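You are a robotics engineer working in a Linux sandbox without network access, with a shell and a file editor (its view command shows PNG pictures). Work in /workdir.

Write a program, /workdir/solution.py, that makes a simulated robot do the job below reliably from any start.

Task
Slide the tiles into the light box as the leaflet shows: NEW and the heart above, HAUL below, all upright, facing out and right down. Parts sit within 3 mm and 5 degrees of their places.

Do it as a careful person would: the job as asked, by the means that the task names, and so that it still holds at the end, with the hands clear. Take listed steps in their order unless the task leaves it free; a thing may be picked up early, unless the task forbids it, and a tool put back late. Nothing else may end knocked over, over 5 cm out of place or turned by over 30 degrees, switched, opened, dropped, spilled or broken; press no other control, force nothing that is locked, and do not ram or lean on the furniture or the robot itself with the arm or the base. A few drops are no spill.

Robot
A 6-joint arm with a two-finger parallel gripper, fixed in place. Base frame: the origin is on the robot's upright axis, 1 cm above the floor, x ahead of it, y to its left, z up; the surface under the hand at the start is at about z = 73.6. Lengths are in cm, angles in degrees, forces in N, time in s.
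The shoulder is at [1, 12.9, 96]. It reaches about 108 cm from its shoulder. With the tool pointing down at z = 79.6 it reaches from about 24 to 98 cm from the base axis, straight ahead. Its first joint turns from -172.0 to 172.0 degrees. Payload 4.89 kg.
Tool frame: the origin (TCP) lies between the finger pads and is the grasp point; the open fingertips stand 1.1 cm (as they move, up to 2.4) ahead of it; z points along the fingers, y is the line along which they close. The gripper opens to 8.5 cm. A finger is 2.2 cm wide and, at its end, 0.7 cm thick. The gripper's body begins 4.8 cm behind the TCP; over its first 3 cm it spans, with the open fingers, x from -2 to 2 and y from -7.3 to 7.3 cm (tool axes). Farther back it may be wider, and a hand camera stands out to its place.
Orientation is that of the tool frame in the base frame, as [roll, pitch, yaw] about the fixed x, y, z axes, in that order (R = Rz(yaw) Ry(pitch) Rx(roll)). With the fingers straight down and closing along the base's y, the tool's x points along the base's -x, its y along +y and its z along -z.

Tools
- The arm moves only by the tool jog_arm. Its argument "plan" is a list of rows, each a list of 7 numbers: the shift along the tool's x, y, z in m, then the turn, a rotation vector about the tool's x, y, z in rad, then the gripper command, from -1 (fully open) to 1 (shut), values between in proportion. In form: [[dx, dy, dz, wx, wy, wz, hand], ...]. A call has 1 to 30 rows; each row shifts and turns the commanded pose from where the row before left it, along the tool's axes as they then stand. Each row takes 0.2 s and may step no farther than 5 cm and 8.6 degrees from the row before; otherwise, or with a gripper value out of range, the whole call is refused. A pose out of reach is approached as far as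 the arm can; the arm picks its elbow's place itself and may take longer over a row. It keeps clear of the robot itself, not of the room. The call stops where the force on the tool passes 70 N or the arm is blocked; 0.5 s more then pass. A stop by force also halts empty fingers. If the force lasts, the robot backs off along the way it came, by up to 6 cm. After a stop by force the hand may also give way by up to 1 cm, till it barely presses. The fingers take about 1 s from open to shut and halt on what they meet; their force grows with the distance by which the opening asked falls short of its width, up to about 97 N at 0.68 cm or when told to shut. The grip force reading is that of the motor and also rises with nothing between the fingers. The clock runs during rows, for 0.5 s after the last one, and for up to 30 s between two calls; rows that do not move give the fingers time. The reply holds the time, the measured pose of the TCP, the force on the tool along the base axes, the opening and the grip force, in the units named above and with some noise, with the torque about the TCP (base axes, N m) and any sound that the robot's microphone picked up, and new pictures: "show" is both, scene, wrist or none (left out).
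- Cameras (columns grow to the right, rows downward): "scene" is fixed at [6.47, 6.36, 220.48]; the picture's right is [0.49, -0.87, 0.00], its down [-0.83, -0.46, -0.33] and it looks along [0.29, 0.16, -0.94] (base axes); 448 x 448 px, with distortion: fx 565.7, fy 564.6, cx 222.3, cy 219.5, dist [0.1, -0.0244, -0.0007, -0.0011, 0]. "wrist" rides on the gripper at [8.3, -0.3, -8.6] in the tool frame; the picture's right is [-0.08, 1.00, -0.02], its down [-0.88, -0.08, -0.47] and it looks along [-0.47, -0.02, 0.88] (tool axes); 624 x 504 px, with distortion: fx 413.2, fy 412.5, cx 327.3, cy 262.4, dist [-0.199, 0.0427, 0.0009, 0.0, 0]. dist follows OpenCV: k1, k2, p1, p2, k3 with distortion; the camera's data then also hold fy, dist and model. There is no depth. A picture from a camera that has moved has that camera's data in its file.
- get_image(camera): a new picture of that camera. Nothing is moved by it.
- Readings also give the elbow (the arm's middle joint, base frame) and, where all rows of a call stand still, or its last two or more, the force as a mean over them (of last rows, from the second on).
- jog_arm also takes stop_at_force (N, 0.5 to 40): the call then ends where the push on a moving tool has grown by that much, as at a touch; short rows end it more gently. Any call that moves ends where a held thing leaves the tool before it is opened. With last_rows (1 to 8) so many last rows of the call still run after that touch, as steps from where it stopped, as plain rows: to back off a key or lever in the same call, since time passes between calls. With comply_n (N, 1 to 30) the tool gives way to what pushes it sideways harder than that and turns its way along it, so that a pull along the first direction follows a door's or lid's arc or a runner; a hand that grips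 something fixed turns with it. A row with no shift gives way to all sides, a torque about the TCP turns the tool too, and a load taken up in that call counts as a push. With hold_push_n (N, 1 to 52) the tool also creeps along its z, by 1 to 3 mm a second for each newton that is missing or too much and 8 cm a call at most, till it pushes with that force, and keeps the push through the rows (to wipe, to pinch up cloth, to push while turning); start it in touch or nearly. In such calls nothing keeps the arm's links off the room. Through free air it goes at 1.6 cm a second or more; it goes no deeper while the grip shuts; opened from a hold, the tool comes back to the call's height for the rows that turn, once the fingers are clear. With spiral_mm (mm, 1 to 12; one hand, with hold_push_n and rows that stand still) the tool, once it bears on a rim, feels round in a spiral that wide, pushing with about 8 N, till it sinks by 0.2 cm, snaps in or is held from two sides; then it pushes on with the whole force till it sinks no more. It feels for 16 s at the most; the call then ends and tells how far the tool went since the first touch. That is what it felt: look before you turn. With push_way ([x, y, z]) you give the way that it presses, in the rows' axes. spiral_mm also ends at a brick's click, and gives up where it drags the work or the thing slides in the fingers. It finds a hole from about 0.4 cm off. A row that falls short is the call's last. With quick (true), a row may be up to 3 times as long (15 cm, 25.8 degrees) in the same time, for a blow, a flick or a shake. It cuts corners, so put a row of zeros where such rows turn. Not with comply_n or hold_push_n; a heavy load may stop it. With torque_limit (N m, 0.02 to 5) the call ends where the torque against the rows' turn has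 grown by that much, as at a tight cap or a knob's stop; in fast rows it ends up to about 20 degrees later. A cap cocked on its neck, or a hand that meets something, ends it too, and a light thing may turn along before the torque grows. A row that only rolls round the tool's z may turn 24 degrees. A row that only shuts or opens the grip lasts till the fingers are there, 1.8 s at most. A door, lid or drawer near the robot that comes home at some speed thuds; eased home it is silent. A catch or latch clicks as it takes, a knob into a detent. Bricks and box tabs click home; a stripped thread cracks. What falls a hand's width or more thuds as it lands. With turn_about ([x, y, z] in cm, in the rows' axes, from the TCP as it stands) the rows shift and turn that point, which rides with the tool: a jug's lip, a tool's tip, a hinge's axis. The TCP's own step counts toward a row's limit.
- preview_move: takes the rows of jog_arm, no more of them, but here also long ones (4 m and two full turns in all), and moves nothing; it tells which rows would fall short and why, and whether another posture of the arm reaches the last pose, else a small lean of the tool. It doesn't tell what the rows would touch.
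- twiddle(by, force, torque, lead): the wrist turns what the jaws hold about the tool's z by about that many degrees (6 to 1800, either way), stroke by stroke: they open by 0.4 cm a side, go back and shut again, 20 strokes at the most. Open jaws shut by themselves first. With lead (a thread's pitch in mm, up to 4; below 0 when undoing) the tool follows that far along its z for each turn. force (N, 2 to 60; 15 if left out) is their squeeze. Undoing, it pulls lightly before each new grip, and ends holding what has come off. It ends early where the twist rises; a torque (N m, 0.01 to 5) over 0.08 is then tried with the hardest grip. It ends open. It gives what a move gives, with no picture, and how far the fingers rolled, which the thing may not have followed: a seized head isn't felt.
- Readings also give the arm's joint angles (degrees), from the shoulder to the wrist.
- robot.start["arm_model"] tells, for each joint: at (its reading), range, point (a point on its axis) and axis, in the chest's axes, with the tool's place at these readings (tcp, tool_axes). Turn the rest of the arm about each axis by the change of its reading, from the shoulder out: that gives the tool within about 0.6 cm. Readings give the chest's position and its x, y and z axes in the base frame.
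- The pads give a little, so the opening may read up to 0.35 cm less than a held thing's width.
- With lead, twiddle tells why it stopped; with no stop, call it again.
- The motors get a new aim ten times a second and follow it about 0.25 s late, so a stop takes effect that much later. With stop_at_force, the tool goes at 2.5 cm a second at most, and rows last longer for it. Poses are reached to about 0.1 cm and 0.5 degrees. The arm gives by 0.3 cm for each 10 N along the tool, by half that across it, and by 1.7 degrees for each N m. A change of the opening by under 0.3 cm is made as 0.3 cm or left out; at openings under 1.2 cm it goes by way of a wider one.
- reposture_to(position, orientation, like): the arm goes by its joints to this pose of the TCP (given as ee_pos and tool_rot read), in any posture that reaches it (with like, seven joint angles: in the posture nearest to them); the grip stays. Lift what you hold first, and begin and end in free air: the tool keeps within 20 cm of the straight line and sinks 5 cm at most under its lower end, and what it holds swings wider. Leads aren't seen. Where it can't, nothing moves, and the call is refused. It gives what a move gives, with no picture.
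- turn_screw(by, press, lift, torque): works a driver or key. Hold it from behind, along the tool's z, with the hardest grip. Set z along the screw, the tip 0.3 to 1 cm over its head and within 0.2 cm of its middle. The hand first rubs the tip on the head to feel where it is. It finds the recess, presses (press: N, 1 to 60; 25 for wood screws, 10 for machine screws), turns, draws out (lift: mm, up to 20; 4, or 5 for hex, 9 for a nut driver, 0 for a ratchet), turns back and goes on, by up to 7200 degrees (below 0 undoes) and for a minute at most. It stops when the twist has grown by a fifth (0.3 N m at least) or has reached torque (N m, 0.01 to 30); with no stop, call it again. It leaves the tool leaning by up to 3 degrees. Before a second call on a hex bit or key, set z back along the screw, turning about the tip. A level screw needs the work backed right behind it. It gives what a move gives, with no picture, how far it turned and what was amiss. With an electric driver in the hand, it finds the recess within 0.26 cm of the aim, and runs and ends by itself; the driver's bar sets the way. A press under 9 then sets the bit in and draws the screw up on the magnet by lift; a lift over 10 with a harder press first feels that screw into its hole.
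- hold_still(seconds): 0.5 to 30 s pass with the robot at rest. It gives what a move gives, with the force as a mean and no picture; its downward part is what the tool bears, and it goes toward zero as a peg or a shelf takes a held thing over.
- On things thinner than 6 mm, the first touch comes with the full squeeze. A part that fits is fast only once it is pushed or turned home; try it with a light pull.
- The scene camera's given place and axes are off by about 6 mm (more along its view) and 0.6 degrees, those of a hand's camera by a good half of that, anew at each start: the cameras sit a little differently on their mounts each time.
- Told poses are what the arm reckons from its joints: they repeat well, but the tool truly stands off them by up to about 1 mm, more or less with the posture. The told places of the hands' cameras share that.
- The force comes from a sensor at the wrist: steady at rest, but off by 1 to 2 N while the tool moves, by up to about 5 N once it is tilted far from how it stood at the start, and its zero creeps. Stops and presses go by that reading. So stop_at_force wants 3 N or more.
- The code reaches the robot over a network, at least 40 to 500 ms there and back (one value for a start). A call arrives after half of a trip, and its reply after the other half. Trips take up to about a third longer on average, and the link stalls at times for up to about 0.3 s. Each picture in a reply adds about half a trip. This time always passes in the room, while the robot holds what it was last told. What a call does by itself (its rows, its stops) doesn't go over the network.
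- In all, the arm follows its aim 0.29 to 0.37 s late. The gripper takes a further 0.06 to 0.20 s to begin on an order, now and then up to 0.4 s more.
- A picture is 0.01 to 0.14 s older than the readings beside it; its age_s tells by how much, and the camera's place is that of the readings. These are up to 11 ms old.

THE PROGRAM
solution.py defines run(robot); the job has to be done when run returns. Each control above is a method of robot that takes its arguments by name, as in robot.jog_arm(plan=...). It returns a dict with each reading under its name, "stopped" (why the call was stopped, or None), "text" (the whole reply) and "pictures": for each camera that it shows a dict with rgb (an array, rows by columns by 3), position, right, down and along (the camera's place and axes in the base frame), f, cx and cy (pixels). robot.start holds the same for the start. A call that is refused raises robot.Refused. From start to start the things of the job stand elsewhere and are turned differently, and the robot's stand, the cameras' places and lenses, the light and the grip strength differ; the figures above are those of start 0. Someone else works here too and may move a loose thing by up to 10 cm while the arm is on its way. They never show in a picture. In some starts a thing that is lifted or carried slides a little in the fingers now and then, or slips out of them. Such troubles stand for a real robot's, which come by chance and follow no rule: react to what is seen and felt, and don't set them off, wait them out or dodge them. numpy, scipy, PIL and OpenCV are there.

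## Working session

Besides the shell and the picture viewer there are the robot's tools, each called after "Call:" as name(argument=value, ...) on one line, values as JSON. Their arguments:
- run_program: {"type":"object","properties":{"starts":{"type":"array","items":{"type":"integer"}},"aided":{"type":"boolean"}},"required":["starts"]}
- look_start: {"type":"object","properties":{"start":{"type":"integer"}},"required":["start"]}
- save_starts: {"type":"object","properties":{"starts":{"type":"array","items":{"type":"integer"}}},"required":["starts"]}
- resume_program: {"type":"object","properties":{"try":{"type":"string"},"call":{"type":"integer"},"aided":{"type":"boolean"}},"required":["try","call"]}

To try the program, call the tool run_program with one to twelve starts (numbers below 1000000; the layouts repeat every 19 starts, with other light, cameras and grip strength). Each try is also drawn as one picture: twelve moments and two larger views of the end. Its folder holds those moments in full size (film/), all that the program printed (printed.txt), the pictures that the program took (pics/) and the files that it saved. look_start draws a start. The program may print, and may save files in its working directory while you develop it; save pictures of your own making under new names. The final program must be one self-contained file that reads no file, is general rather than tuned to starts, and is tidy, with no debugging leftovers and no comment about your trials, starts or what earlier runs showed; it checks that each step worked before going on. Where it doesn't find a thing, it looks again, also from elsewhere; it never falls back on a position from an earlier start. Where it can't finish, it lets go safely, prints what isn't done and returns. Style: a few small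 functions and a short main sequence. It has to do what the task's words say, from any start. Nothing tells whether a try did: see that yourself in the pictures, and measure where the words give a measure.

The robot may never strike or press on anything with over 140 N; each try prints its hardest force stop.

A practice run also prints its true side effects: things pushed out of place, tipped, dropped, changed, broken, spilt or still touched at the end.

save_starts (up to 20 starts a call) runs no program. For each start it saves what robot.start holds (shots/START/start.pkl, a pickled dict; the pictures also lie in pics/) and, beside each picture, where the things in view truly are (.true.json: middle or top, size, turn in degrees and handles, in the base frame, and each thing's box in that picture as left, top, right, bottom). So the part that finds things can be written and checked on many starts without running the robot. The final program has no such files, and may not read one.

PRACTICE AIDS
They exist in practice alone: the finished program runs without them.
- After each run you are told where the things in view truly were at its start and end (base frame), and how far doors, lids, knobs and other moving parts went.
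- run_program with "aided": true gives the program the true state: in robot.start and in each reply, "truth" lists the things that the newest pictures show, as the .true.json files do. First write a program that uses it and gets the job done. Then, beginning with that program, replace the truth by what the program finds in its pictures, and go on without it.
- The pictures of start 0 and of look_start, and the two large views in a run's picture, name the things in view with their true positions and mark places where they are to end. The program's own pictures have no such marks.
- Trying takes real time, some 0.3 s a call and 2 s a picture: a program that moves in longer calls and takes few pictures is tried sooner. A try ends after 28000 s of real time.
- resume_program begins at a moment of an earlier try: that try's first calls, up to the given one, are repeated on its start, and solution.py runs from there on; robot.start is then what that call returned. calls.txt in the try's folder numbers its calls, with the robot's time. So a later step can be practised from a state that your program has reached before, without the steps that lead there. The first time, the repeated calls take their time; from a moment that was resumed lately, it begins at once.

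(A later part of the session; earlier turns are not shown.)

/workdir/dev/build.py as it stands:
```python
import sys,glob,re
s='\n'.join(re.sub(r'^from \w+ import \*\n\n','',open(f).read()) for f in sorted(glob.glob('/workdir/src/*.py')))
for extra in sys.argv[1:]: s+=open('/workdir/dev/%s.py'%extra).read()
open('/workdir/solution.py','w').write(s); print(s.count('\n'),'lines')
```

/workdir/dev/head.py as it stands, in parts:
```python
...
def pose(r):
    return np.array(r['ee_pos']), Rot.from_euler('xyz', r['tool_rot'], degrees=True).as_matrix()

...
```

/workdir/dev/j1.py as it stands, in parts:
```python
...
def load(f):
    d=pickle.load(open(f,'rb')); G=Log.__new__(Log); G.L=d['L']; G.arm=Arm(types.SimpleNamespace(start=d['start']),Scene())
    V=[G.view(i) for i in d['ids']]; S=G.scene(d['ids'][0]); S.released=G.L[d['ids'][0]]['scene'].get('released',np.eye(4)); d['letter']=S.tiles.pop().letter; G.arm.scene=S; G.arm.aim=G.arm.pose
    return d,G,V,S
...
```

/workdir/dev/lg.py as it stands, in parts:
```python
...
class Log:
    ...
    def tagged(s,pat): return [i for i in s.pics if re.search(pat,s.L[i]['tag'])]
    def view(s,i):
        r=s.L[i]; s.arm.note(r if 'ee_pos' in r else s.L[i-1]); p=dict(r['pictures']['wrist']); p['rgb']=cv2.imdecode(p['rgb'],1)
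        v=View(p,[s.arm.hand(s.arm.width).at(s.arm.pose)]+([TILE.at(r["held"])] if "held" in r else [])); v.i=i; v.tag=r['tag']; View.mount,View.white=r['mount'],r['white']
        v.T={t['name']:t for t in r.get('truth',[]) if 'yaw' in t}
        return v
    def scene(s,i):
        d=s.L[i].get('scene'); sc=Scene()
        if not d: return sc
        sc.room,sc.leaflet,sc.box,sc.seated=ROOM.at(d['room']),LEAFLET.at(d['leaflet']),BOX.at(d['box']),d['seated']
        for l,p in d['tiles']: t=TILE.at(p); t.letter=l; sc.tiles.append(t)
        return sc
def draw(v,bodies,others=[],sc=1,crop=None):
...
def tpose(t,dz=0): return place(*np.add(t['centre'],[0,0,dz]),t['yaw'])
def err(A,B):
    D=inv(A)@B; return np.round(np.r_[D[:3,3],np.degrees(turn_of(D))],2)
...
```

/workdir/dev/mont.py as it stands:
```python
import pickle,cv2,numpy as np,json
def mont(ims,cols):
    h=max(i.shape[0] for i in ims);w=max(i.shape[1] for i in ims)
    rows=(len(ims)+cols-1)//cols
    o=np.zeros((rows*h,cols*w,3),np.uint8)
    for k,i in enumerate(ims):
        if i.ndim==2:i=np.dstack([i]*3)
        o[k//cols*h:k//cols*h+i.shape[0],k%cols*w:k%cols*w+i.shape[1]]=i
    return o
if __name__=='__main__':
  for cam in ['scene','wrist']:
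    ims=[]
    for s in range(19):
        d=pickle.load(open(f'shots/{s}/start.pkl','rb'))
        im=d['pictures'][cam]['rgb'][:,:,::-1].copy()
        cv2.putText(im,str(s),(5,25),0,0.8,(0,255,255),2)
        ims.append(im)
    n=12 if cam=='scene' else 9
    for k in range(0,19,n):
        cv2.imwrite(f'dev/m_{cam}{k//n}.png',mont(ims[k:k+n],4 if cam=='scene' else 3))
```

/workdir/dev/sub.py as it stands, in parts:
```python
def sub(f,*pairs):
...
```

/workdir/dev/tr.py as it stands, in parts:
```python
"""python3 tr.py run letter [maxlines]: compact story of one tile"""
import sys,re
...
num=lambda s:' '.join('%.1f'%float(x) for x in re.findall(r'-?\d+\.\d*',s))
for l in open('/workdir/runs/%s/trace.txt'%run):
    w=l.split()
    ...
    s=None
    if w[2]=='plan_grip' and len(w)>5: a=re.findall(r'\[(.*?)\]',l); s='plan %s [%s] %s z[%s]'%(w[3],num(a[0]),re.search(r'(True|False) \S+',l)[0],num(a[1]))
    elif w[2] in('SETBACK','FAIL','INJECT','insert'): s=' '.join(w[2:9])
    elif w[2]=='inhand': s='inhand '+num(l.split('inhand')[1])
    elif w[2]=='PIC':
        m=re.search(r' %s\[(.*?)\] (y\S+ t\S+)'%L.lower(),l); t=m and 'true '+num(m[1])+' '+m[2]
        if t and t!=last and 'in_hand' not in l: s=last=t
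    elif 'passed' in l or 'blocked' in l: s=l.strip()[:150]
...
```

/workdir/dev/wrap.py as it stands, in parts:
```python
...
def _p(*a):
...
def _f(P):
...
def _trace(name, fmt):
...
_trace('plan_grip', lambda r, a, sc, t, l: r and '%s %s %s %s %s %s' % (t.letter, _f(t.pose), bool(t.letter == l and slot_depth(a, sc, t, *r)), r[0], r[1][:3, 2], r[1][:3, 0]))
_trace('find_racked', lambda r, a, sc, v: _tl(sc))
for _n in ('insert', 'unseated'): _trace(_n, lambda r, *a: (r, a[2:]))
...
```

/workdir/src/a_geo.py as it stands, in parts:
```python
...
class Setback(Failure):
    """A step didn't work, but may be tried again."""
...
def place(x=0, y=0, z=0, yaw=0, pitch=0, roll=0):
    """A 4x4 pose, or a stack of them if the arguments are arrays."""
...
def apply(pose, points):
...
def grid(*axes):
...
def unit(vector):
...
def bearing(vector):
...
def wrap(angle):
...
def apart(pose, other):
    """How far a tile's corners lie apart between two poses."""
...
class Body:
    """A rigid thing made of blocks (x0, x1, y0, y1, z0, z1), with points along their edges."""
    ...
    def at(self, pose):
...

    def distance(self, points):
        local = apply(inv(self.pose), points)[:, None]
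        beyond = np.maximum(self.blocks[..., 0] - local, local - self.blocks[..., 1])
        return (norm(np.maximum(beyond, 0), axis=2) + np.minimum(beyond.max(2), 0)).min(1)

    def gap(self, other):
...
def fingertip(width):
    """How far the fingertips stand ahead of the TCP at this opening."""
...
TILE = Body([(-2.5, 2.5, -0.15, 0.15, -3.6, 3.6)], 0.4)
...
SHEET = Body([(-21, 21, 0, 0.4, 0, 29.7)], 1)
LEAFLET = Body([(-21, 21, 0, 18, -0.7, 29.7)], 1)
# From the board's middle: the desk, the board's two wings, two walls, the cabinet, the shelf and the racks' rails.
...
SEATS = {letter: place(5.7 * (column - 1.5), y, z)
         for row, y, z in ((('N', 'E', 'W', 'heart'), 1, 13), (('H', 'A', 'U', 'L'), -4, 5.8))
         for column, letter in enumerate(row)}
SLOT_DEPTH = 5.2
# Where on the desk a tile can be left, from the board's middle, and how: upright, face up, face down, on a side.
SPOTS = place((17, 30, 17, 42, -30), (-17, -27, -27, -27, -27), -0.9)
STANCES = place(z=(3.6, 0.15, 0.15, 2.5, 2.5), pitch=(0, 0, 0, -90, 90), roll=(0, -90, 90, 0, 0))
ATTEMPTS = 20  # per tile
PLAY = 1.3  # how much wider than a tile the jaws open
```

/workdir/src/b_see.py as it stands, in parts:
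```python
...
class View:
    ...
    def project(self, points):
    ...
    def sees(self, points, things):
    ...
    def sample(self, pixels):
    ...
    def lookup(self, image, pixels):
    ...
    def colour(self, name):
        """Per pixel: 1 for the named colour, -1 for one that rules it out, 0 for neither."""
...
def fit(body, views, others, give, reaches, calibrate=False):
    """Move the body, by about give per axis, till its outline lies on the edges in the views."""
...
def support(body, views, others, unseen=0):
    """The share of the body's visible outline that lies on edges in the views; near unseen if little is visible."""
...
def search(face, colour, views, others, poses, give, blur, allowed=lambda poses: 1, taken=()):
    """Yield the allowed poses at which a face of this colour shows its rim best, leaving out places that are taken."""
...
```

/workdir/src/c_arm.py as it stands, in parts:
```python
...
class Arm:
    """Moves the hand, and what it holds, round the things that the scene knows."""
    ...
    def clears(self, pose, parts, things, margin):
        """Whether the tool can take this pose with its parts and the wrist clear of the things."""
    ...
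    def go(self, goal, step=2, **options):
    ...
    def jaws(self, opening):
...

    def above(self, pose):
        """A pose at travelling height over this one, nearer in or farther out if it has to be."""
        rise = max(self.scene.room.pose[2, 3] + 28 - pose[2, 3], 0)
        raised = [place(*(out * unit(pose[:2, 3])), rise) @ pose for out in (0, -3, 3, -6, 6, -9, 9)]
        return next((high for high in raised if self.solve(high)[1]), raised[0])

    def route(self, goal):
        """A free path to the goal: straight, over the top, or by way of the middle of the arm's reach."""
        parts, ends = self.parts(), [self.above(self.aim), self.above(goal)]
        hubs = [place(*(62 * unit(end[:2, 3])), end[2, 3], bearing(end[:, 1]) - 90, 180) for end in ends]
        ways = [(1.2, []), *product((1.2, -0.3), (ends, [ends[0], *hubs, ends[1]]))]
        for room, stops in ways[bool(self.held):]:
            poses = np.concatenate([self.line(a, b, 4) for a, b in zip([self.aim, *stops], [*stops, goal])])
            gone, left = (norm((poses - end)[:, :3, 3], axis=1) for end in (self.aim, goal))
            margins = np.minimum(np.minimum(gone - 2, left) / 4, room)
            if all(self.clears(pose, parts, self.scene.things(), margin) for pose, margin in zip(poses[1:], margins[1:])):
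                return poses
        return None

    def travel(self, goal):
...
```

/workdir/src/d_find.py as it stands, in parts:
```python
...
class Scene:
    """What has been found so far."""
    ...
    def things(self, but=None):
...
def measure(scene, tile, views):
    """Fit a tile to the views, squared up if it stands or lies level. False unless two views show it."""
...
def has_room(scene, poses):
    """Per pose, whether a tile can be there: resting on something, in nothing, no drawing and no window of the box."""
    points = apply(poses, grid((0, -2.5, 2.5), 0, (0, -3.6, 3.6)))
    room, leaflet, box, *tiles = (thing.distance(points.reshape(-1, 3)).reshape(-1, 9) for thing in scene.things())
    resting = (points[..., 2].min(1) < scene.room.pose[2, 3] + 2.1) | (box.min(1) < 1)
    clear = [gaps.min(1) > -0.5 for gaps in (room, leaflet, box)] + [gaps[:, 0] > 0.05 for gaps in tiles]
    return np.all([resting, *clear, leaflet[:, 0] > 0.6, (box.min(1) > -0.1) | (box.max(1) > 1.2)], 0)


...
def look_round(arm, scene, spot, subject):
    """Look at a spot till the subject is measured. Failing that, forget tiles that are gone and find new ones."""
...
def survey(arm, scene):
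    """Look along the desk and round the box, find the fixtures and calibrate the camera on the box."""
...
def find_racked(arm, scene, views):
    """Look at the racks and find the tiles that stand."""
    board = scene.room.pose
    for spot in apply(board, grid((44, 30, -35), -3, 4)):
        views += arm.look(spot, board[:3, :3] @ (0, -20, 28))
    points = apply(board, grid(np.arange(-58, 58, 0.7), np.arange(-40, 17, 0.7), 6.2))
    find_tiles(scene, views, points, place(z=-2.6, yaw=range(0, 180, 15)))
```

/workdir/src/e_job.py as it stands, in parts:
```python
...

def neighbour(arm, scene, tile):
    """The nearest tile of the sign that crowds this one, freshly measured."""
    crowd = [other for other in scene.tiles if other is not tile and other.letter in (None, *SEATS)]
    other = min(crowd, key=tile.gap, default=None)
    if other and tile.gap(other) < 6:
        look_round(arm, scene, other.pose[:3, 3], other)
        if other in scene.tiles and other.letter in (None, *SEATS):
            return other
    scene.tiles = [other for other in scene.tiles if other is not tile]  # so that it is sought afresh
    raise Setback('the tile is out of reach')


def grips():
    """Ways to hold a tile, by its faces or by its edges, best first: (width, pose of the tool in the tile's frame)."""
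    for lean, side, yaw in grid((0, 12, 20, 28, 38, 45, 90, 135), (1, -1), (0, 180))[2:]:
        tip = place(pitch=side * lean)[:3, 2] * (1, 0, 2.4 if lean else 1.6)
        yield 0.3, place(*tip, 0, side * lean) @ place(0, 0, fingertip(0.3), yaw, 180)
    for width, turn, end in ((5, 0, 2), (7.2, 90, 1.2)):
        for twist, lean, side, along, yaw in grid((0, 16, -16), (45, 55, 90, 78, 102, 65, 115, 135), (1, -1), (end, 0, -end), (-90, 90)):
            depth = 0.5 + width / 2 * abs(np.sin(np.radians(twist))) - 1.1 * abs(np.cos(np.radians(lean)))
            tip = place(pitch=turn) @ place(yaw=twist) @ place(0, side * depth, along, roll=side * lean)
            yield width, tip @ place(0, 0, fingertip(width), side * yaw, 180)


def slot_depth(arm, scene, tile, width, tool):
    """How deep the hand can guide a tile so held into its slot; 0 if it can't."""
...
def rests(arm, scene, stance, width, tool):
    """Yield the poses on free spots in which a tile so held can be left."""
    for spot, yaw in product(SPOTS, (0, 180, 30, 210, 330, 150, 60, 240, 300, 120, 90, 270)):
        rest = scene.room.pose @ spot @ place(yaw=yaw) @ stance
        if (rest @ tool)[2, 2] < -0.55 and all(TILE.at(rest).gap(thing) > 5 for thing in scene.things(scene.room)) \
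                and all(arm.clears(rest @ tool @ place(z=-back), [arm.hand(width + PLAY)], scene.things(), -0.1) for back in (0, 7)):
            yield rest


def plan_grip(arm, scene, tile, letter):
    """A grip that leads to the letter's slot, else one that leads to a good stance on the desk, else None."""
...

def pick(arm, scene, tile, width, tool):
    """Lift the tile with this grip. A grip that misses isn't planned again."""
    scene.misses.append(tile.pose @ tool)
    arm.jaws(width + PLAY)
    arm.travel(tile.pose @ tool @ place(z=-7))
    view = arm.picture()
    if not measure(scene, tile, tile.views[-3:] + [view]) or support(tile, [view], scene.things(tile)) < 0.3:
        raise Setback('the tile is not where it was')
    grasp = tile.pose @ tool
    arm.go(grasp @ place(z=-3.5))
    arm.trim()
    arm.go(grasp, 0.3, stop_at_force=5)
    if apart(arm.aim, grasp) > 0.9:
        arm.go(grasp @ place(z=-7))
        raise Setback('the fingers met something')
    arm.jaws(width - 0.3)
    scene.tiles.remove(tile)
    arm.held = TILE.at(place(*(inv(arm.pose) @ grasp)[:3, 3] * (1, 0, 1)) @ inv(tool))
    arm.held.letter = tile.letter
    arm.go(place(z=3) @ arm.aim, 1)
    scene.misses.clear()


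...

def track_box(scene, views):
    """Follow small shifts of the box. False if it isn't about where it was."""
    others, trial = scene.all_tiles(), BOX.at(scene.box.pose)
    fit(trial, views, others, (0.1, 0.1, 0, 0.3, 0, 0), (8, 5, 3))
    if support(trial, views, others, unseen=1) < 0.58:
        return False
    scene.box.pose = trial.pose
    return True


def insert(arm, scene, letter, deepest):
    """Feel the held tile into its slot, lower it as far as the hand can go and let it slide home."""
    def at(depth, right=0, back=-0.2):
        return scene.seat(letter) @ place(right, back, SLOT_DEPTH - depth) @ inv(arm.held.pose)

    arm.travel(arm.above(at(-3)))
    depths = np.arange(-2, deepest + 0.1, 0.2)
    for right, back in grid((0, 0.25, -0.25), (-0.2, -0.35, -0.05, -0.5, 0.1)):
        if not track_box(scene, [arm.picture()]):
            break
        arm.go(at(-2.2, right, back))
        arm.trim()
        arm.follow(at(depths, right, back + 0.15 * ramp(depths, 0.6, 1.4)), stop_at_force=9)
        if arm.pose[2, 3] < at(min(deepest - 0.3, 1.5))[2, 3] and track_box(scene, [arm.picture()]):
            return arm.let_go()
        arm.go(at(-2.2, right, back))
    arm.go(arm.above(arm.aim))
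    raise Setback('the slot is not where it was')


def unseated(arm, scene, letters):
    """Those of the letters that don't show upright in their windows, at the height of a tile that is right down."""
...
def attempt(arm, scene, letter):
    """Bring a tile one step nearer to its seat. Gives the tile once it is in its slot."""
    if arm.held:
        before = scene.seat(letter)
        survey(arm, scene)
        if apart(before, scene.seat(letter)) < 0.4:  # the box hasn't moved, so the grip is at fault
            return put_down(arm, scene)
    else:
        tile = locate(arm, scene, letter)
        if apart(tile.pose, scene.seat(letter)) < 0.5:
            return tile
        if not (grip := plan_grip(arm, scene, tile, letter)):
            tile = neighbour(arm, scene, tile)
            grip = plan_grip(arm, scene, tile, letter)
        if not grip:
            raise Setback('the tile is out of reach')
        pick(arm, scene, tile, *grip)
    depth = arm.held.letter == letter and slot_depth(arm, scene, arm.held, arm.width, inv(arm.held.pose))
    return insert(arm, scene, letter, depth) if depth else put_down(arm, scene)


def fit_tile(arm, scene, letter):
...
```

```bash
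cd /workdir/dev && export OMP_NUM_THREADS=1 OPENBLAS_NUM_THREADS=1 && grep " find_racked [A-Za-z]" ../runs/016_start2015/trace.txt | cut -c1-250; cat > j5.py <<'E'
from lg import *
G=Log('016_start2015'); ids=G.tagged('^survey|^find_racked'); k=[i for i in G.pics if i not in ids][0]; ids=[i for i in ids if i<k]
V=[G.view(i) for i in ids]; S=G.scene(k); G.view(k); t={n:t for v in V for n,t in v.T.items()}['letter a tile']
S.tiles=[x for x in S.tiles if norm(x.pose[:3,3]-t['centre'])>1]
T=TILE.at(tpose(t)); print(inv(S.room.pose)@T.pose[:,3],has_room(S,T.pose[None]),measure(S,T,V),[round(support(T,[v],S.things()),2) for v in V])
p=apply(T.pose,[[0,0,2.6]]); print([(v.lookup(cv2.dilate(v.colour('white'),np.ones((9,9))),v.project(p))*v.sees(p,S.things()[:3]))[0].round(1) for v in V])
cv2.imwrite('a.png',mont([draw(v,[T],[],1,(T.pose[:3,3],160)) for v in V],6))
E
python3 j5.py
```

```text
 115.4   37 find_racked O(-35.0,-4.5,3.5) None(38.5,-6.5,3.6) T(46.5,-6.5,3.6) None(-27.0,-4.5,3.5) None(30.5,3.5,3.6) None(-43.0,-4.5,3.5) L(32.5,-8.7,3.6) heart(45.7,1.8,3.6) E(-43.0,-12.9,3.5) [30s]
[-35.87 -15.64   3.58   1.  ] [ True] True [0.0, 0.0, 0.0, 0.0, 0.0, 0.0, 0.71, 0.0, 0.0, 0.0, 0.0, 0.76]
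[-0.0, -0.0, 0.0, -0.0, -0.0, -0.0, 0.0, 0.0, -0.0, 0.0, -0.0, 1.0]
```

```bash
cd /workdir && export OMP_NUM_THREADS=1 OPENBLAS_NUM_THREADS=1 && python3 - <<'E'
import sys; sys.path.insert(0,'dev')
from sub import sub
sub('src/a_geo.py','LEAFLET = Body([(-21, 21, 0, 18, -0.7, 29.7)], 1)','LEAFLET = Body([(-21, 21, 0.45, 18, -0.7, 29.7)], 1)')
sub('src/d_find.py','leaflet[:, 0] > 0.6','leaflet[:, 0] > 0.7','apply(board, grid((44, 30, -35), -3, 4))','apply(board, ((44, -3, 4), (30, -3, 4), (-31, -3, 4), (-41, -10, 4)))')
E
cd dev && cat > j6.py <<'E'
from j1 import *
def one(f):
    d,G,V,S=load(f[:-4]+'pkl'); T=TILE.at(None); T.letter,T.pose=pickle.load(open(f,'rb')); S.tiles.append(T); t0=time.process_time()
    L=T.letter or d['letter'] or 'N'
    if L in S.seated: S.seated=[x for x in S.seated if x!=L]
    g=plan_grip(G.arm,S,T,L); B=inv(S.room.pose)
    if not g: print(f[6:-5],(B@T.pose)[:3,3].round(1),(B@T.pose)[:3,1].round(1),sorted([(round(T.gap(x),1),str(x.letter) if x.blocks is TILE.blocks else 'box' if x is S.box else 'leaf') for x in S.things(T)[1:]])[:3],round(time.process_time()-t0),flush=True)
    return '-' if not g else 'feFE'[int(g[0]>1)+2*bool(T.letter and slot_depth(G.arm,S,T,*g))]
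if __name__=='__main__': print(''.join(Pool(2).map(one,sorted(sum((glob.glob('cases/%s.pose'%a) for a in sys.argv[1:]),[])),1)))
E
python3 j6.py '*'
```

```text
013_2009_385 [-22.4 -10.4   1.1] [ 0.4 -0.   0.9] [(0.1, 'box'), (0.3, 'U'), (4.4, 'leaf')] 1
013_2009_692 [-27.7  -8.1   1. ] [-0.  -0.2  1. ] [(0.6, 'None'), (2.2, 'O'), (2.7, 'leaf')] 1
016_2014_227 [-26.  -10.3   1.3] [0.  0.3 1. ] [(1.4, 'box'), (3.9, 'leaf'), (4.3, 'O')] 1
016_2014_413 [-25.1  -5.7   1.5] [-0. -0. -1.] [(0.3, 'box'), (0.3, 'leaf'), (5.0, 'O')] 1
016_2015_363 [-21.5  -3.1   2.5] [ 0.1 -0.7  0.7] [(0.0, 'box'), (0.3, 'leaf'), (8.5, 'O')] 1
eeeeeeFFefEFeeeefEFeFfeeefEEEfeEEEeeeEEee-e-feeeeeFfffeE--eEeEe-fefe
```

```bash
cd /workdir && export OMP_NUM_THREADS=1 OPENBLAS_NUM_THREADS=1 && python3 - <<'E'
import sys; sys.path.insert(0,'dev')
from sub import sub
sub('src/e_job.py',('def neighbour','def grips'),'','def track_box(','''def plan_drag(arm, scene, tile):
    """A pose in which the shut fingertips bear on the tile, and a free shift that gives it more room."""
    def slides(shift):
        return all(tile.at(place(*share * shift) @ tile.pose).gap(thing) > min(tile.gap(thing), 0) - 0.1
                   for share in (0.3, 0.65, 1) for thing in things)

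    def crowding(shift):
        above = tile.pose[None, :3, 3] + shift + (0, 0, 5)
        room = min(thing.distance(above)[0] + 2 * (thing in scene.tiles) for thing in things[1:])
        return 0.3 * norm(above - (scene.room.pose @ SPOTS[0])[:3, 3]) - min(room, 10)

    things, hand = scene.things(tile), [arm.hand(0)]
    points = apply(tile.pose, [(x, 0, z) for x, z in ((0, 0), (0, 2), (0, -2), (1.3, 0), (-1.3, 0), (0, 3.6), (0, -3.6), (2.5, 0), (-2.5, 0))])
    touches = [place(*point, way, lean) @ place(0, 0, fingertip(0) + 0.7, yaw - way, 180) for point in points
               for lean, way, yaw in grid((0, 20, 40), range(0, 360, 45), range(0, 360, 45))[56:]]
    touches = [touch for touch in touches if arm.clears(touch, hand, things, 0.3)
               and arm.clears(place(z=2) @ touch, hand, scene.things(), 0.3)]
    shifts = np.concatenate([length * (scene.room.pose @ place(yaw=range(0, 360, 15)))[:, :3, 0] for length in (3, 6)])
    for shift, touch in product(sorted(filter(slides, shifts), key=crowding), touches):
        if arm.clears(place(*shift) @ touch, hand, things, 0.3) and all(apart(touch, miss) > 2 for miss in scene.misses):
            return touch, place(*shift)
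    scene.tiles.remove(tile)  # so that it is sought afresh
    raise Setback('the tile is out of reach')


def drag(arm, scene, touch, shift):
    """Press lightly on a tile that no grip fits and draw it along."""
    scene.misses.append(touch)
    arm.jaws(0)
    arm.travel(place(z=2) @ touch)
    arm.go(place(z=-2) @ touch, 0.1, stop_at_force=4)
    arm.go(shift @ arm.aim, 0.22, hold_push_n=5, push_way=(-touch[2, :3]).tolist(), stop_at_force=15)
    arm.aim = arm.pose
    arm.go(place(z=2) @ shift @ touch @ place(z=-4))


def track_box(''',('        if not (grip := plan_grip','        pick(arm'),'''        if not (grip := plan_grip(arm, scene, tile, letter)):
            return drag(arm, scene, *plan_drag(arm, scene, tile))
''')
sub('dev/wrap.py',"_trace('find_racked'","""_trace('plan_drag', lambda r, a, sc, t: (_f(t.pose), _f(r[0] @ place(z=3.1)), sc.room.pose[:3, :3].T @ r[1][:3, 3]))
__import__('warnings').filterwarnings('ignore', 'Gimbal')
_print = print
def print(*a, **k):
    if k or 'trying again' not in str(a[0]): _print(*a, **k)
_trace('find_racked'""")
sub('dev/tr.py',"    elif w[2]=='inhand': s='inhand '+num(l.split('inhand')[1])\n","    elif w[2]=='plan_drag': s='drag '+' / '.join(num(a) for a in re.findall(r'\\[(.*?)\\]',l)[:3])\n",
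"    elif w[2] in('SETBACK','FAIL','INJECT','insert'): s=' '.join(w[2:9])","    elif w[2] in('SETBACK','FAIL','INJECT'): s=' '.join(w[2:11]).replace('the tile is ','')\n    elif w[2]=='insert' and 'Body' in l: s='inserted '+w[-2]",
"'in_hand' not in l","'look_round' in l")
sub('dev/j6.py',"    return '-' if","""    if not g:
        try: a,b=plan_drag(G.arm,S,T); G.arm.opening=G.arm.width=0; print('    drag',(B@a@place(z=3.1))[:3,3],(B@a)[:3,2],B[:3,:3]@b[:3,3],G.arm.route(place(z=2)@a) is not None,round(time.process_time()-t0))
        except Setback: print('    none')
    return '-' if""")
E
cat > dev/resume.py <<'E'

def _run(robot):
    scene = Scene(); arm = Arm(robot, scene); arm.go(place(z=max(106 - arm.aim[2, 3], 0)) @ arm.aim)
    views = survey(arm, scene); todo = unseated(arm, scene, list(SEATS)); scene.seated = [l for l in SEATS if l not in todo]
    find_racked(arm, scene, views)
    look_round(arm, scene, apply(scene.room.pose, [(-26, -9, 2)])[0], None)
    for letter in todo:
        if letter in [t.letter for t in scene.tiles if t.pose[2, 2] > .99]: continue
        try: fit_tile(arm, scene, letter)
        except Failure as e: print('FAIL', e); _p('FAIL', e)
ATTEMPTS = 8
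E
cd dev; python3 j6.py 013_2009_385 013_2009_692 '016_2014_[245]*' 016_2015_363; cd ..; python3 dev/build.py wrap resume; grep -n "SETBACK the tile is not in" runs/016_start2014/trace.txt runs/016_start2015/trace.txt| cut -c1-70; sed -n '549,553p' runs/016_start2014/calls.txt | cut -c1-100
```

```text
013_2009_385 [-22.4 -10.4   1.1] [ 0.4 -0.   0.9] [(0.1, 'box'), (0.3, 'U'), (4.4, 'leaf')] 1
013_2009_692 [-27.7  -8.1   1. ] [-0.  -0.2  1. ] [(0.6, 'None'), (2.2, 'O'), (2.7, 'leaf')] 1
    drag [-23.63 -10.32   1.56] [ 0.23  0.25 -0.94] [-2.9  -0.78  0.  ] True 5
016_2014_227 [-26.  -10.3   1.3] [0.  0.3 1. ] [(1.4, 'box'), (3.9, 'leaf'), (4.3, 'O')] 1
    drag [-27.72  -6.14   1.52] [ 0.23  0.25 -0.94] [2.6 1.5 0. ] True 7
016_2014_413 [-25.1  -5.7   1.5] [-0. -0. -1.] [(0.3, 'box'), (0.3, 'leaf'), (5.0, 'O')] 1
    drag [-25.13  -5.73   1.54] [ 0.24  0.24 -0.94] [-4.24 -4.24  0.  ] True 5
016_2015_363 [-21.5  -3.1   2.5] [ 0.1 -0.7  0.7] [(0.0, 'box'), (0.3, 'leaf'), (8.5, 'O')] 1
    drag [-21.46  -3.12   2.54] [ 0.41  0.5  -0.77] [-5.2 -3.   0. ] True 4
    drag [-26.04 -10.25   1.26] [ 0.01  0.64 -0.77] [-3.  0.  0.] True 6
----eE-
1003 lines
runs/016_start2014/trace.txt:82: 160.0   59 SETBACK the tile is not in
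runs/016_start2014/trace.txt:239: 371.2  167 SETBACK the tile is not i
runs/016_start2014/trace.txt:325: 490.1  227 SETBACK the tile is not i
runs/016_start2014/trace.txt:381: 577.3  263 SETBACK the tile is not i
runs/016_start2014/trace.txt:614: 981.3  413 SETBACK the tile is not i
runs/016_start2014/trace.txt:850:1247.7  551 SETBACK the tile is not i
runs/016_start2014/trace.txt:1308:1848.1  820 SETBACK the tile is not 
runs/016_start2014/trace.txt:1377:1967.7  871 SETBACK the tile is not 
runs/016_start2015/trace.txt:95: 201.3   59 SETBACK the tile is not in
runs/016_start2015/trace.txt:324: 609.6  202 SETBACK the tile is not i
runs/016_start2015/trace.txt:505: 903.7  316 SETBACK the tile is not i
runs/016_start2015/trace.txt:572:1013.8  363 SETBACK the tile is not i
runs/016_start2015/trace.txt:974:1791.4  616 SETBACK the tile is not i
549 1246.0 s jog_arm
550 1247.7 s jog_arm
551 1252.5 s jog_arm
552 1253.6 s jog_arm
553 1253.7 s get_image
```

Call:
resume_program(try="016_start2014", call=553, aided=true)

```text
start 2014: the program ran to its end; ended at 2840 s after 639 calls; force stops 0; side effects: none; picture: runs/017_start2014/film.png
truly, at the start (base frame, cm): light box middle [50.0, 36.2, 81.7], turned -35.0 degrees; letter n tile middle [86.4, 5.2, 78.0], turned 136.0 degrees; letter e tile middle [80.7, 10.8, 78.0], turned -44.0 degrees; letter w tile middle [99.1, 6.7, 78.0], turned 136.0 degrees; heart tile middle [39.1, 50.6, 78.0], turned -28.0 degrees; letter h tile middle [29.7, 63.7, 78.0], turned -44.0 degrees; letter a tile middle [23.7, 57.6, 78.0], turned -44.0 degrees; letter u tile middle [29.4, 52.0, 78.0], turned -44.0 degrees; letter l tile middle [86.0, 15.6, 78.0], turned -52.0 degrees; letter o tile middle [35.4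, 58.1, 78.0], turned -44.0 degrees; title sign leaflet middle [47.2, 63.0, 87.7], turned -44.0 degrees; pink backdrop board middle [63.5, 36.8, 74.7], turned -44.0 degrees
truly, at the end (base frame, cm): light box middle [50.0, 36.2, 81.7], turned -35.0 degrees; letter n tile middle [43.6, 41.9, 87.4], turned -35.0 degrees; letter e tile middle [48.3, 38.6, 87.4], turned -35.0 degrees; letter w tile middle [52.9, 35.3, 87.4], turned -35.0 degrees; heart tile middle [57.5, 32.1, 87.4], turned -35.0 degrees; letter h tile middle [40.6, 37.9, 80.2], turned 145.0 degrees; letter a tile middle [45.4, 34.6, 80.2], turned -35.0 degrees; letter u tile middle [78.2, -3.2, 77.2], turned -44.0 degrees; letter l tile middle [86.1, 15.7, 78.0], turned -52.0 degrees; pink backdrop board middle [63.5, 36.8, 74.7], turned -44.0 degrees; title sign leaflet middle [47.2, 63.0, 87.7], turned -44.0 degrees; letter o tile middle [35.3, 58.1, 78.0], turned -45.0 degrees
truly, parts that move: white carton right bottom flap turns from 90 (shut) to 0 (open) degrees: -0 at the start, -0 to -0 on the way, -0 at the end; white carton back bottom flap turns from 90 (shut) to 0 (open) degrees: 0 at the start, 0 to 0 on the way, 0 at the end; white carton front bottom flap turns from 90 (shut) to 0 (open) degrees: 0 at the start, 0 to 0 on the way, 0 at the end; white carton left bottom flap turns from 90 (shut) to 0 (open) degrees: 0 at the start, 0 to 0 on the way, 0 at the end
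t 2839.4 calls 640 cpu 538 MB 1965 ['N', 'E', 'W', 'heart', 'H', 'A']
```

```bash
cd /workdir/dev && for L in heart H A; do python3 tr.py 017_start2014 $L 30; done; grep -E "  drag/go" ../runs/017_start2014/trace.txt | cut -c1-150 | head -12
```

```text
017_start2014 heart 70 true -26.0 -9.8 1.1 y-32 t76 | 74 drag -26.0 -9.8 1.1 104.2 -3.8 -167.4 / -25.6 -11.7 1.6 -165.6 14.0 -133.7 / -5.8 -1.6 0.0 | 81 true -31.6 -11.3 1.4 y-34 t71 | 97 plan None [-24.3 -18.2 -0.0 79.9 0.3 -175.8] False 5 z[0.0 -1.0 -0.0] | 123 plan None [16.9 -16.8 -0.8 90.0 0.0 -0.3] False 5 z[0.0 -0.7 -0.7] | 257 plan None [-31.6 -11.2 1.4 70.8 4.0 10.3] False 5 z[0.0 -0.7 -0.7] | 277 true 29.9 -24.5 -0.8 y-44 t90 | 293 plan heart [29.9 -24.4 -0.7 -90.0 -0.0 0.4] False 5 z[0.0 0.8 -0.6] | 311 true 29.9 -29.6 -0.8 y-45 t90 | 327 plan None [29.9 -29.4 -0.8 90.0 -0.0 -0.3] False 5 z[0.0 -0.7 -0.7] | 351 true 30.0 -29.9 -0.8 y-45 t90 | 367 plan None [30.0 -29.8 -0.7 90.0 0.0 -0.2] False 5 z[0.0 -0.7 -0.7] | 391 plan heart [30.0 -27.1 2.7 -0.0 0.0 -0.1] True 0.3 z[0.0 0.0 -1.0] | 411 inserted 4.8))
017_start2014 H 416 true -29.1 -7.6 1.0 y136 t105 | 432 plan H [-29.1 -7.5 1.1 -76.6 0.2 0.1] False 5 z[0.0 1.0 -0.0] | 450 true 29.9 -27.1 -0.8 y135 t90 | 454 plan H [29.9 -26.9 -0.8 -90.0 -0.0 -0.4] True 5 z[0.0 0.8 -0.6] | 474 inserted 1.6))
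017_start2014 A 483 true 17.0 -17.1 2.7 y136 t179 | 487 plan A [17.0 -17.1 2.8 -180.0 -0.0 -179.7] False 5 z[0.0 0.7 0.7] | 506 true 17.1 -16.5 -0.8 y-45 t90 | 510 plan A [17.0 -16.4 -0.8 -90.0 0.0 -0.5] True 5 z[0.0 0.7 -0.7] | 522 SETBACK not in the fingers | 524 true 17.1 -14.6 -0.8 y-43 t90 | 540 plan A [17.1 -14.5 -0.7 -90.0 0.0 1.1] True 5 z[0.0 0.7 -0.7] | 637 inserted 2))
```

```bash
cd /workdir/dev && export OMP_NUM_THREADS=1 OPENBLAS_NUM_THREADS=1 && cat > k1.py <<'E'
from lg import *
ims=[]
def edge(p,c,w=8):
    g=abs(np.gradient(p)); lo=int(c-w); k=lo+g[lo:lo+2*w].argmax(); s=np.arange(k-5,k+6); ww=np.maximum(g[s]-.3*g[k],0); return (s*ww).sum()/ww.sum()
for run in sorted(glob.glob('/workdir/runs/01[2367]*')):
    G=Log(os.path.basename(run))
    for i in G.tagged('pick/picture|insert/picture|in_hand'):
        for t in G.L[i].get('truth',[]):
            if t['name'] not in('letter n tile','letter h tile'): continue
            v=G.view(i)
            if norm(v.eye-t['centre'])>23: continue
            for r in ((-90,90) if abs(t['tilt']-90)<2 else (0,) if t['tilt']<3 else (180,) if t['tilt']>177 else ()):
                P=tpose(t)@place(roll=r)
                if -unit(v.eye-P[:3,3])@P[:3,1]<.9: continue
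                T=TILE.at(P); fit(T,[v],[],(.2,.2,.2,1,1,1),(6,3))
                f=grid(np.arange(4,-4.01,-.025),-.15,np.arange(-3,3.01,.025))[:,::-1].reshape(321,241,3)
                im=v.sample(v.project(apply(T.pose,f))); g=im[...,2]
                col=g[:,86:94].mean(1)+g[:,146:154].mean(1); row=g[120:200].mean(0); row2=g[170:260].mean(0)
                a=[edge(col,c,10) for c in (16,110,210,304)]; b=[edge(p,c,10) for p,c in ((row2,20),(row,80),(row,160),(row2,220))]
                print(G.run,i,t['name'][7],r,'d%d'%norm(v.eye-t['centre']),'up %.3f right %.3f'%((a[0]+a[3]-a[1]-a[2])/80,(b[1]+b[2]-b[0]-b[3])/80),'size %.2f %.2f'%((a[2]-a[1])/40,(b[2]-b[1])/40),(unit(v.eye-P[:3,3])@P[:3,:3]).round(2))
                ims.append(np.uint8(np.clip(im,0,255))[...,::-1])
cv2.imwrite('a.png',mont(ims[-6:],6))
E
python3 k1.py
```

```text
012_start15 99 n -90 d16 up 0.116 right -0.133 size 2.30 2.05 [ 0.41 -0.91  0.03]
012_start3 374 h -90 d18 up 0.116 right 0.010 size 2.24 1.56 [-0.32 -0.91  0.26]
013_start2001 341 h -90 d19 up -0.015 right -0.007 size 2.57 2.20 [-0.05 -1.    0.02]
013_start2001 349 h -90 d13 up -0.017 right -0.007 size 2.58 2.19 [-0.04 -1.    0.04]
013_start2001 375 h -90 d20 up -0.015 right -0.008 size 2.56 2.18 [-0.02 -0.96 -0.27]
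013_start2001 383 h 180 d14 up -0.030 right -0.006 size 2.60 2.21 [-0.03 -0.99 -0.11]
013_start2001 421 h -90 d20 up -0.016 right -0.009 size 2.56 2.18 [-0.02 -0.96 -0.27]
013_start2001 429 h 180 d14 up -0.146 right -0.003 size 2.60 2.21 [-0.03 -0.99 -0.12]
013_start2007 172 n -90 d18 up -0.014 right -0.004 size 2.58 2.23 [-0.31 -0.95  0.01]
013_start2007 196 n -90 d20 up -0.012 right 0.005 size 2.58 2.20 [-0.01 -0.95  0.3 ]
013_start2007 204 n 0 d14 up 0.023 right -0.001 size 2.60 2.20 [-0.01 -0.99  0.15]
016_start2014 90 n 0 d14 up -0.018 right -0.013 size 2.54 2.18 [-0.02 -0.97  0.26]
016_start2014 96 n 0 d14 up 0.080 right -0.009 size 2.55 2.19 [-0.02 -0.96  0.27]
016_start2014 102 n 0 d14 up 0.024 right -0.013 size 2.55 2.19 [-0.02 -0.97  0.26]
016_start2014 108 n 0 d14 up 0.074 right -0.014 size 2.54 2.18 [-0.03 -0.96  0.27]
016_start2014 114 n 0 d14 up -0.106 right -0.036 size 2.55 2.19 [-0.02 -0.97  0.26]
016_start2016 315 h -90 d20 up 0.003 right 0.297 size 2.32 1.79 [ 0.01 -0.92 -0.4 ]
016_start2016 358 h -90 d20 up -0.001 right 0.008 size 2.56 2.16 [ 0.01 -0.9   0.43]
016_start2016 366 h 0 d14 up -0.039 right 0.008 size 2.53 2.17 [ 0.01 -0.96  0.28]
016_start2016 372 n 0 d19 up -0.057 right -0.054 size 2.01 1.53 [-0.01 -0.98  0.22]
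016_start2016 372 h 0 d14 up -0.069 right -0.002 size 2.53 2.17 [ 0.01 -0.96  0.28]
016_start2016 378 n 0 d19 up 0.026 right 0.227 size 2.42 1.55 [-0.   -0.98  0.21]
016_start2016 378 h 0 d14 up -0.100 right -0.002 size 2.54 2.18 [ 0.01 -0.96  0.28]
016_start2016 384 n 0 d19 up 0.128 right -0.009 size 2.12 1.53 [-0.01 -0.98  0.22]
016_start2016 384 h 0 d14 up -0.076 right -0.001 size 2.55 2.18 [ 0.01 -0.96  0.28]
016_start2016 390 n 0 d19 up -0.198 right -0.055 size 2.66 2.25 [ 0.   -0.99 -0.15]
016_start2016 390 h 0 d14 up -0.134 right -0.039 size 2.54 2.18 [-0.   -0.96  0.27]
017_start2014 100 n 0 d21 up 0.142 right 0.180 size 2.78 1.99 [-0.43 -0.9   0.08]
017_start2014 557 n 0 d20 up 0.202 right 0.014 size 2.58 2.20 [ 0.25 -0.94  0.21]
017_start2014 563 n 0 d20 up 0.314 right 0.040 size 2.59 2.20 [ 0.26 -0.94  0.21]
017_start2014 569 n 0 d20 up 0.108 right 0.002 size 2.59 2.20 [ 0.26 -0.94  0.2 ]
017_start2014 575 n 0 d20 up 0.108 right 0.024 size 1.95 2.19 [ 0.26 -0.94  0.21]
017_start2014 581 n 0 d19 up 0.067 right -0.029 size 2.57 2.19 [ 0.27 -0.94  0.21]
017_start2014 587 n 0 d20 up 0.102 right -0.128 size 2.57 2.20 [ 0.28 -0.94  0.21]
017_start2014 593 n 0 d20 up 0.106 right -0.083 size 2.59 2.19 [ 0.27 -0.94  0.21]
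017_start2014 599 n 0 d20 up 0.097 right -0.099 size 2.59 2.20 [ 0.28 -0.94  0.21]
017_start2014 605 n 0 d20 up 0.113 right -0.048 size 2.58 2.20 [ 0.28 -0.94  0.21]
017_start2014 611 n 0 d19 up 0.106 right -0.124 size 2.59 2.20 [ 0.28 -0.94  0.21]
017_start2014 617 n 0 d20 up 0.245 right -0.192 size 2.58 2.19 [ 0.25 -0.95  0.21]
017_start2014 623 n 0 d20 up 0.338 right -0.195 size 2.58 2.19 [ 0.25 -0.95  0.21]
017_start2014 629 n 0 d19 up 0.095 right -0.195 size 2.59 2.20 [ 0.26 -0.94  0.21]
017_start2014 634 n 0 d19 up -0.212 right -0.161 size 2.25 2.02 [ 0.26 -0.97  0.  ]
```

```bash
cd /workdir/dev && cat > i4.py <<'E'
import sys,re,glob
for f in sorted(sum((glob.glob('/workdir/runs/%s/trace.txt'%a) for a in sys.argv[1:]),[])):
    out=[];n=0;h=''
    for l in open(f):
        m=re.search(r' plan_grip (\S+) .*(True|False) (\S+) \[(.*?)\] \[(.*?)\]',l)
        if m: w=m[3]; L=m[1]; n=0; h=''; cam=float(m[5].split()[2])
        if 'insert/trim' in l: n+=1
        if 'inhand' in l and not h: h=' '.join(l.replace('[',' ').replace(']',' ').split()[3:])
        if re.search(r'\d insert \(',l) or 'SETBACK the slot' in l: out.append('f%d'%n if w=='0.3' else '\n   %s e%d cam%+.0f (%s) '%(L,n,cam,h))
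    print(f.split('/')[-2],' '.join(out))
E
python3 i4.py '01[67]*'; awk '$2>=546 && $2<=640' ../runs/017_start2014/trace.txt | grep -E "boxsup|  insert [0-9]|inhand" | cut -c8-120 | sed -n '1,14p;40,50p'
```

```text
016_start2011 f1 f1 
   W e2 cam-1 (0.06 0.15 0.05 -0.4 0.0)  f1 f1 f1 
   L e1 cam-1 (0.1 0.18 -0.07 0.3 1.0) 
016_start2012 f1 f1 f1 f1 f1 f1 f1 f1
016_start2013 f1 f1 f1 f1 f1 f1
016_start2014 
   N e4 cam-1 (0. 0.17 -0. 0.3 2.0)  f1 
   W e1 cam+1 (-0.03 -0.06 -0.03 -0.5 1.0)  
   L e1 cam-1 (-0.03 0.07 -0.02 0.5 0.0) 
016_start2015 f1 
   E e2 cam-1 (0. 0.03 -0.1 -0.1 1.0)  f1 f1 f1 f1
016_start2016 f0 f1 f1 
   W e1 cam-1 (0.05 0.06 0.01 0.2 0.0)  f1 
   H e4 cam-1 (0.03 0.2 -0.08 -0.3 2.0)  f1 f1
017_start2014 f1 
   H e1 cam+1 (-0.04 0.04 -0.21 0.3 179.0)  
   A e14 cam-1 (-0.05 0.34 -0.05 0.4 4.0) 
 551 inhand [-0.05  0.34 -0.05] 0.4 4.0
 552 boxsup 0.81 [-0.01 -0.08  0.  ]
 557 inhand [-0.02  0.38 -0.01] -0.2 4.0
 558 boxsup 0.77 [-0.01 -0.02  0.  ]
 563 inhand [-0.05  0.3  -0.08] 0.3 4.0
 564 boxsup 0.79 [ 0.03 -0.02  0.  ]
 569 inhand [ 0.01  0.42 -0.04] 0.4 5.0
 570 boxsup 0.77 [-0.03  0.01  0.  ]
 575 inhand [-0.03  0.35 -0.07] -0.2 4.0
 576 boxsup 0.75 [0.03 0.02 0.  ]
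 581 inhand [0.   0.36 0.  ] 0.1 4.0
 582 boxsup 0.74 [-0.05 -0.    0.  ]
 587 inhand [ 0.04  0.31 -0.06] 0.0 4.0
 588 boxsup 0.74 [ 0.02 -0.01  0.  ]
```

```bash
cd /workdir/dev && export OMP_NUM_THREADS=1 OPENBLAS_NUM_THREADS=1 && cat > k2.py <<'E'
from lg import *
ims=[]
for run in sorted(sum((glob.glob('/workdir/runs/'+a) for a in sys.argv[1:]),[])):
    G=Log(os.path.basename(run))
    for i in G.tagged('insert/picture'):
        if 'travel' not in G.L[i-2]['tag']: continue
        v=G.view(i); H=G.L[i]['held']; t=[t for n,t in v.T.items() if 'tile' in n and norm(t['centre']-H[:3,3])<2]
        if G.arm.width<1 or not t: continue
        t=t[0]; T=v.hand.pop(); fit(T,[v],[],(.05,.3,.3,1,.3,3),(14,8,5,3))
        print(G.run[4:],i,'true',apply(inv(H),[t['centre']])[0],t['tilt'],'fit',err(H,T.pose),round(support(T,[v],[]),2))
        ims.append(draw(v,[T],[],.5))
cv2.imwrite('a.png',mont(ims[-6:],3))
E
python3 k2.py '01[67]*'; awk '$2>=540 && $2<=550' ../runs/017_start2014/trace.txt | grep -E "  pick/(go|jaws)" | cut -c8-120
```

```text
start2011 231 true [0.06 0.15 0.05] 0 fit [-0.    0.2  -0.01 -1.48 -0.55  0.37] 0.85
start2011 482 true [ 0.1   0.18 -0.07] 1 fit [ 0.01  0.1  -0.06  0.31 -1.13  0.65] 0.87
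start2014 90 true [ 0.    0.17 -0.  ] 2 fit [ -0.1    0.02  -0.02  -2.09   0.23 -13.84] 0.74
start2014 197 true [-0.03 -0.06 -0.03] 1 fit [ 0.05 -0.04 -0.27 -0.76  0.12 -0.62] 0.83
start2014 900 true [-0.03  0.07 -0.02] 0 fit [-0.01  0.28 -0.01 -0.38  0.11 -0.13] 0.8
start2015 252 true [ 0.    0.03 -0.1 ] 1 fit [ 0.    0.21 -0.14 -1.01 -0.3   0.01] 0.82
start2016 224 true [0.05 0.06 0.01] 0 fit [ 0.    0.2   0.02 -1.73 -0.16  0.16] 0.88
start2016 366 true [ 0.03  0.2  -0.08] 2 fit [-0.03  0.37  0.02 -0.21 -0.12  0.14] 0.82
start2014 466 true [-0.04  0.04 -0.21] 179 fit [ 0.03 -0.04 -0.33  0.01 -0.24 -0.27] 0.84
start2014 551 true [-0.05  0.34 -0.05] 4 fit [ 0.02  0.41 -0.01  5.53 -0.19  1.46] 0.84
```

```bash
cd /workdir && export OMP_NUM_THREADS=1 OPENBLAS_NUM_THREADS=1 && python3 - <<'E'
import sys; sys.path.insert(0,'dev')
from sub import sub
sub('src/e_job.py','''    for right, back in grid((0, 0.25, -0.25), (-0.2, -0.35, -0.05, -0.5, 0.1)):
''','''    for right, back in EDGE_PROBES if arm.width > 1 else FACE_PROBES:
''','(0, 180, 30, 210, 330, 150, 60, 240, 300, 120, 90, 270)','(180, 0, 150, 330, 210, 30, 120, 300, 240, 60, 90, 270)')
sub('src/a_geo.py','''SLOT_DEPTH = 5.2
''','''SLOT_DEPTH = 5.2
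# Where to feel for a slot's mouth (right, back): most widely along the pads, where the jaws don't centre the tile.
FACE_PROBES = grid((0, 0.25, -0.25, 0.5, -0.5), (-0.2, -0.35, -0.05))
EDGE_PROBES = grid(0, (-0.35, -0.2, -0.5, -0.05, -0.65, 0.1, -0.8))
''','''    def distance(self, points):
''','''    def distance(self, points):
        if len(points) > 20000:
            return np.concatenate([self.distance(part) for part in np.array_split(points, 8)])
''')
sub('src/c_arm.py','def above(self, pose):','def above(self, pose, height=28):','+ 28 - pose[2, 3]','+ height - pose[2, 3]',
('        """A free path to the goal','        for room, stops'),'''        """A free path to the goal: straight, low, over the top, or by way of the middle of the arm's reach."""
        parts, level = self.parts(), max(self.aim[2, 3], goal[2, 3]) - self.scene.room.pose[2, 3]
        low, high = ([self.above(end, height) for end in (self.aim, goal)] for height in (np.clip(level, 16, 28), 28))
        hubs = [place(*(62 * unit(end[:2, 3])), end[2, 3], bearing(end[:, 1]) - 90, 180) for end in high]
        ways = [(1.2, []), (1.2, low), *product((1.2, -0.3), (high, [high[0], *hubs, high[1]]))]
''')
E
python3 dev/build.py wrap drop; python3 -c "import solution"
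```

```text
1031 lines
```

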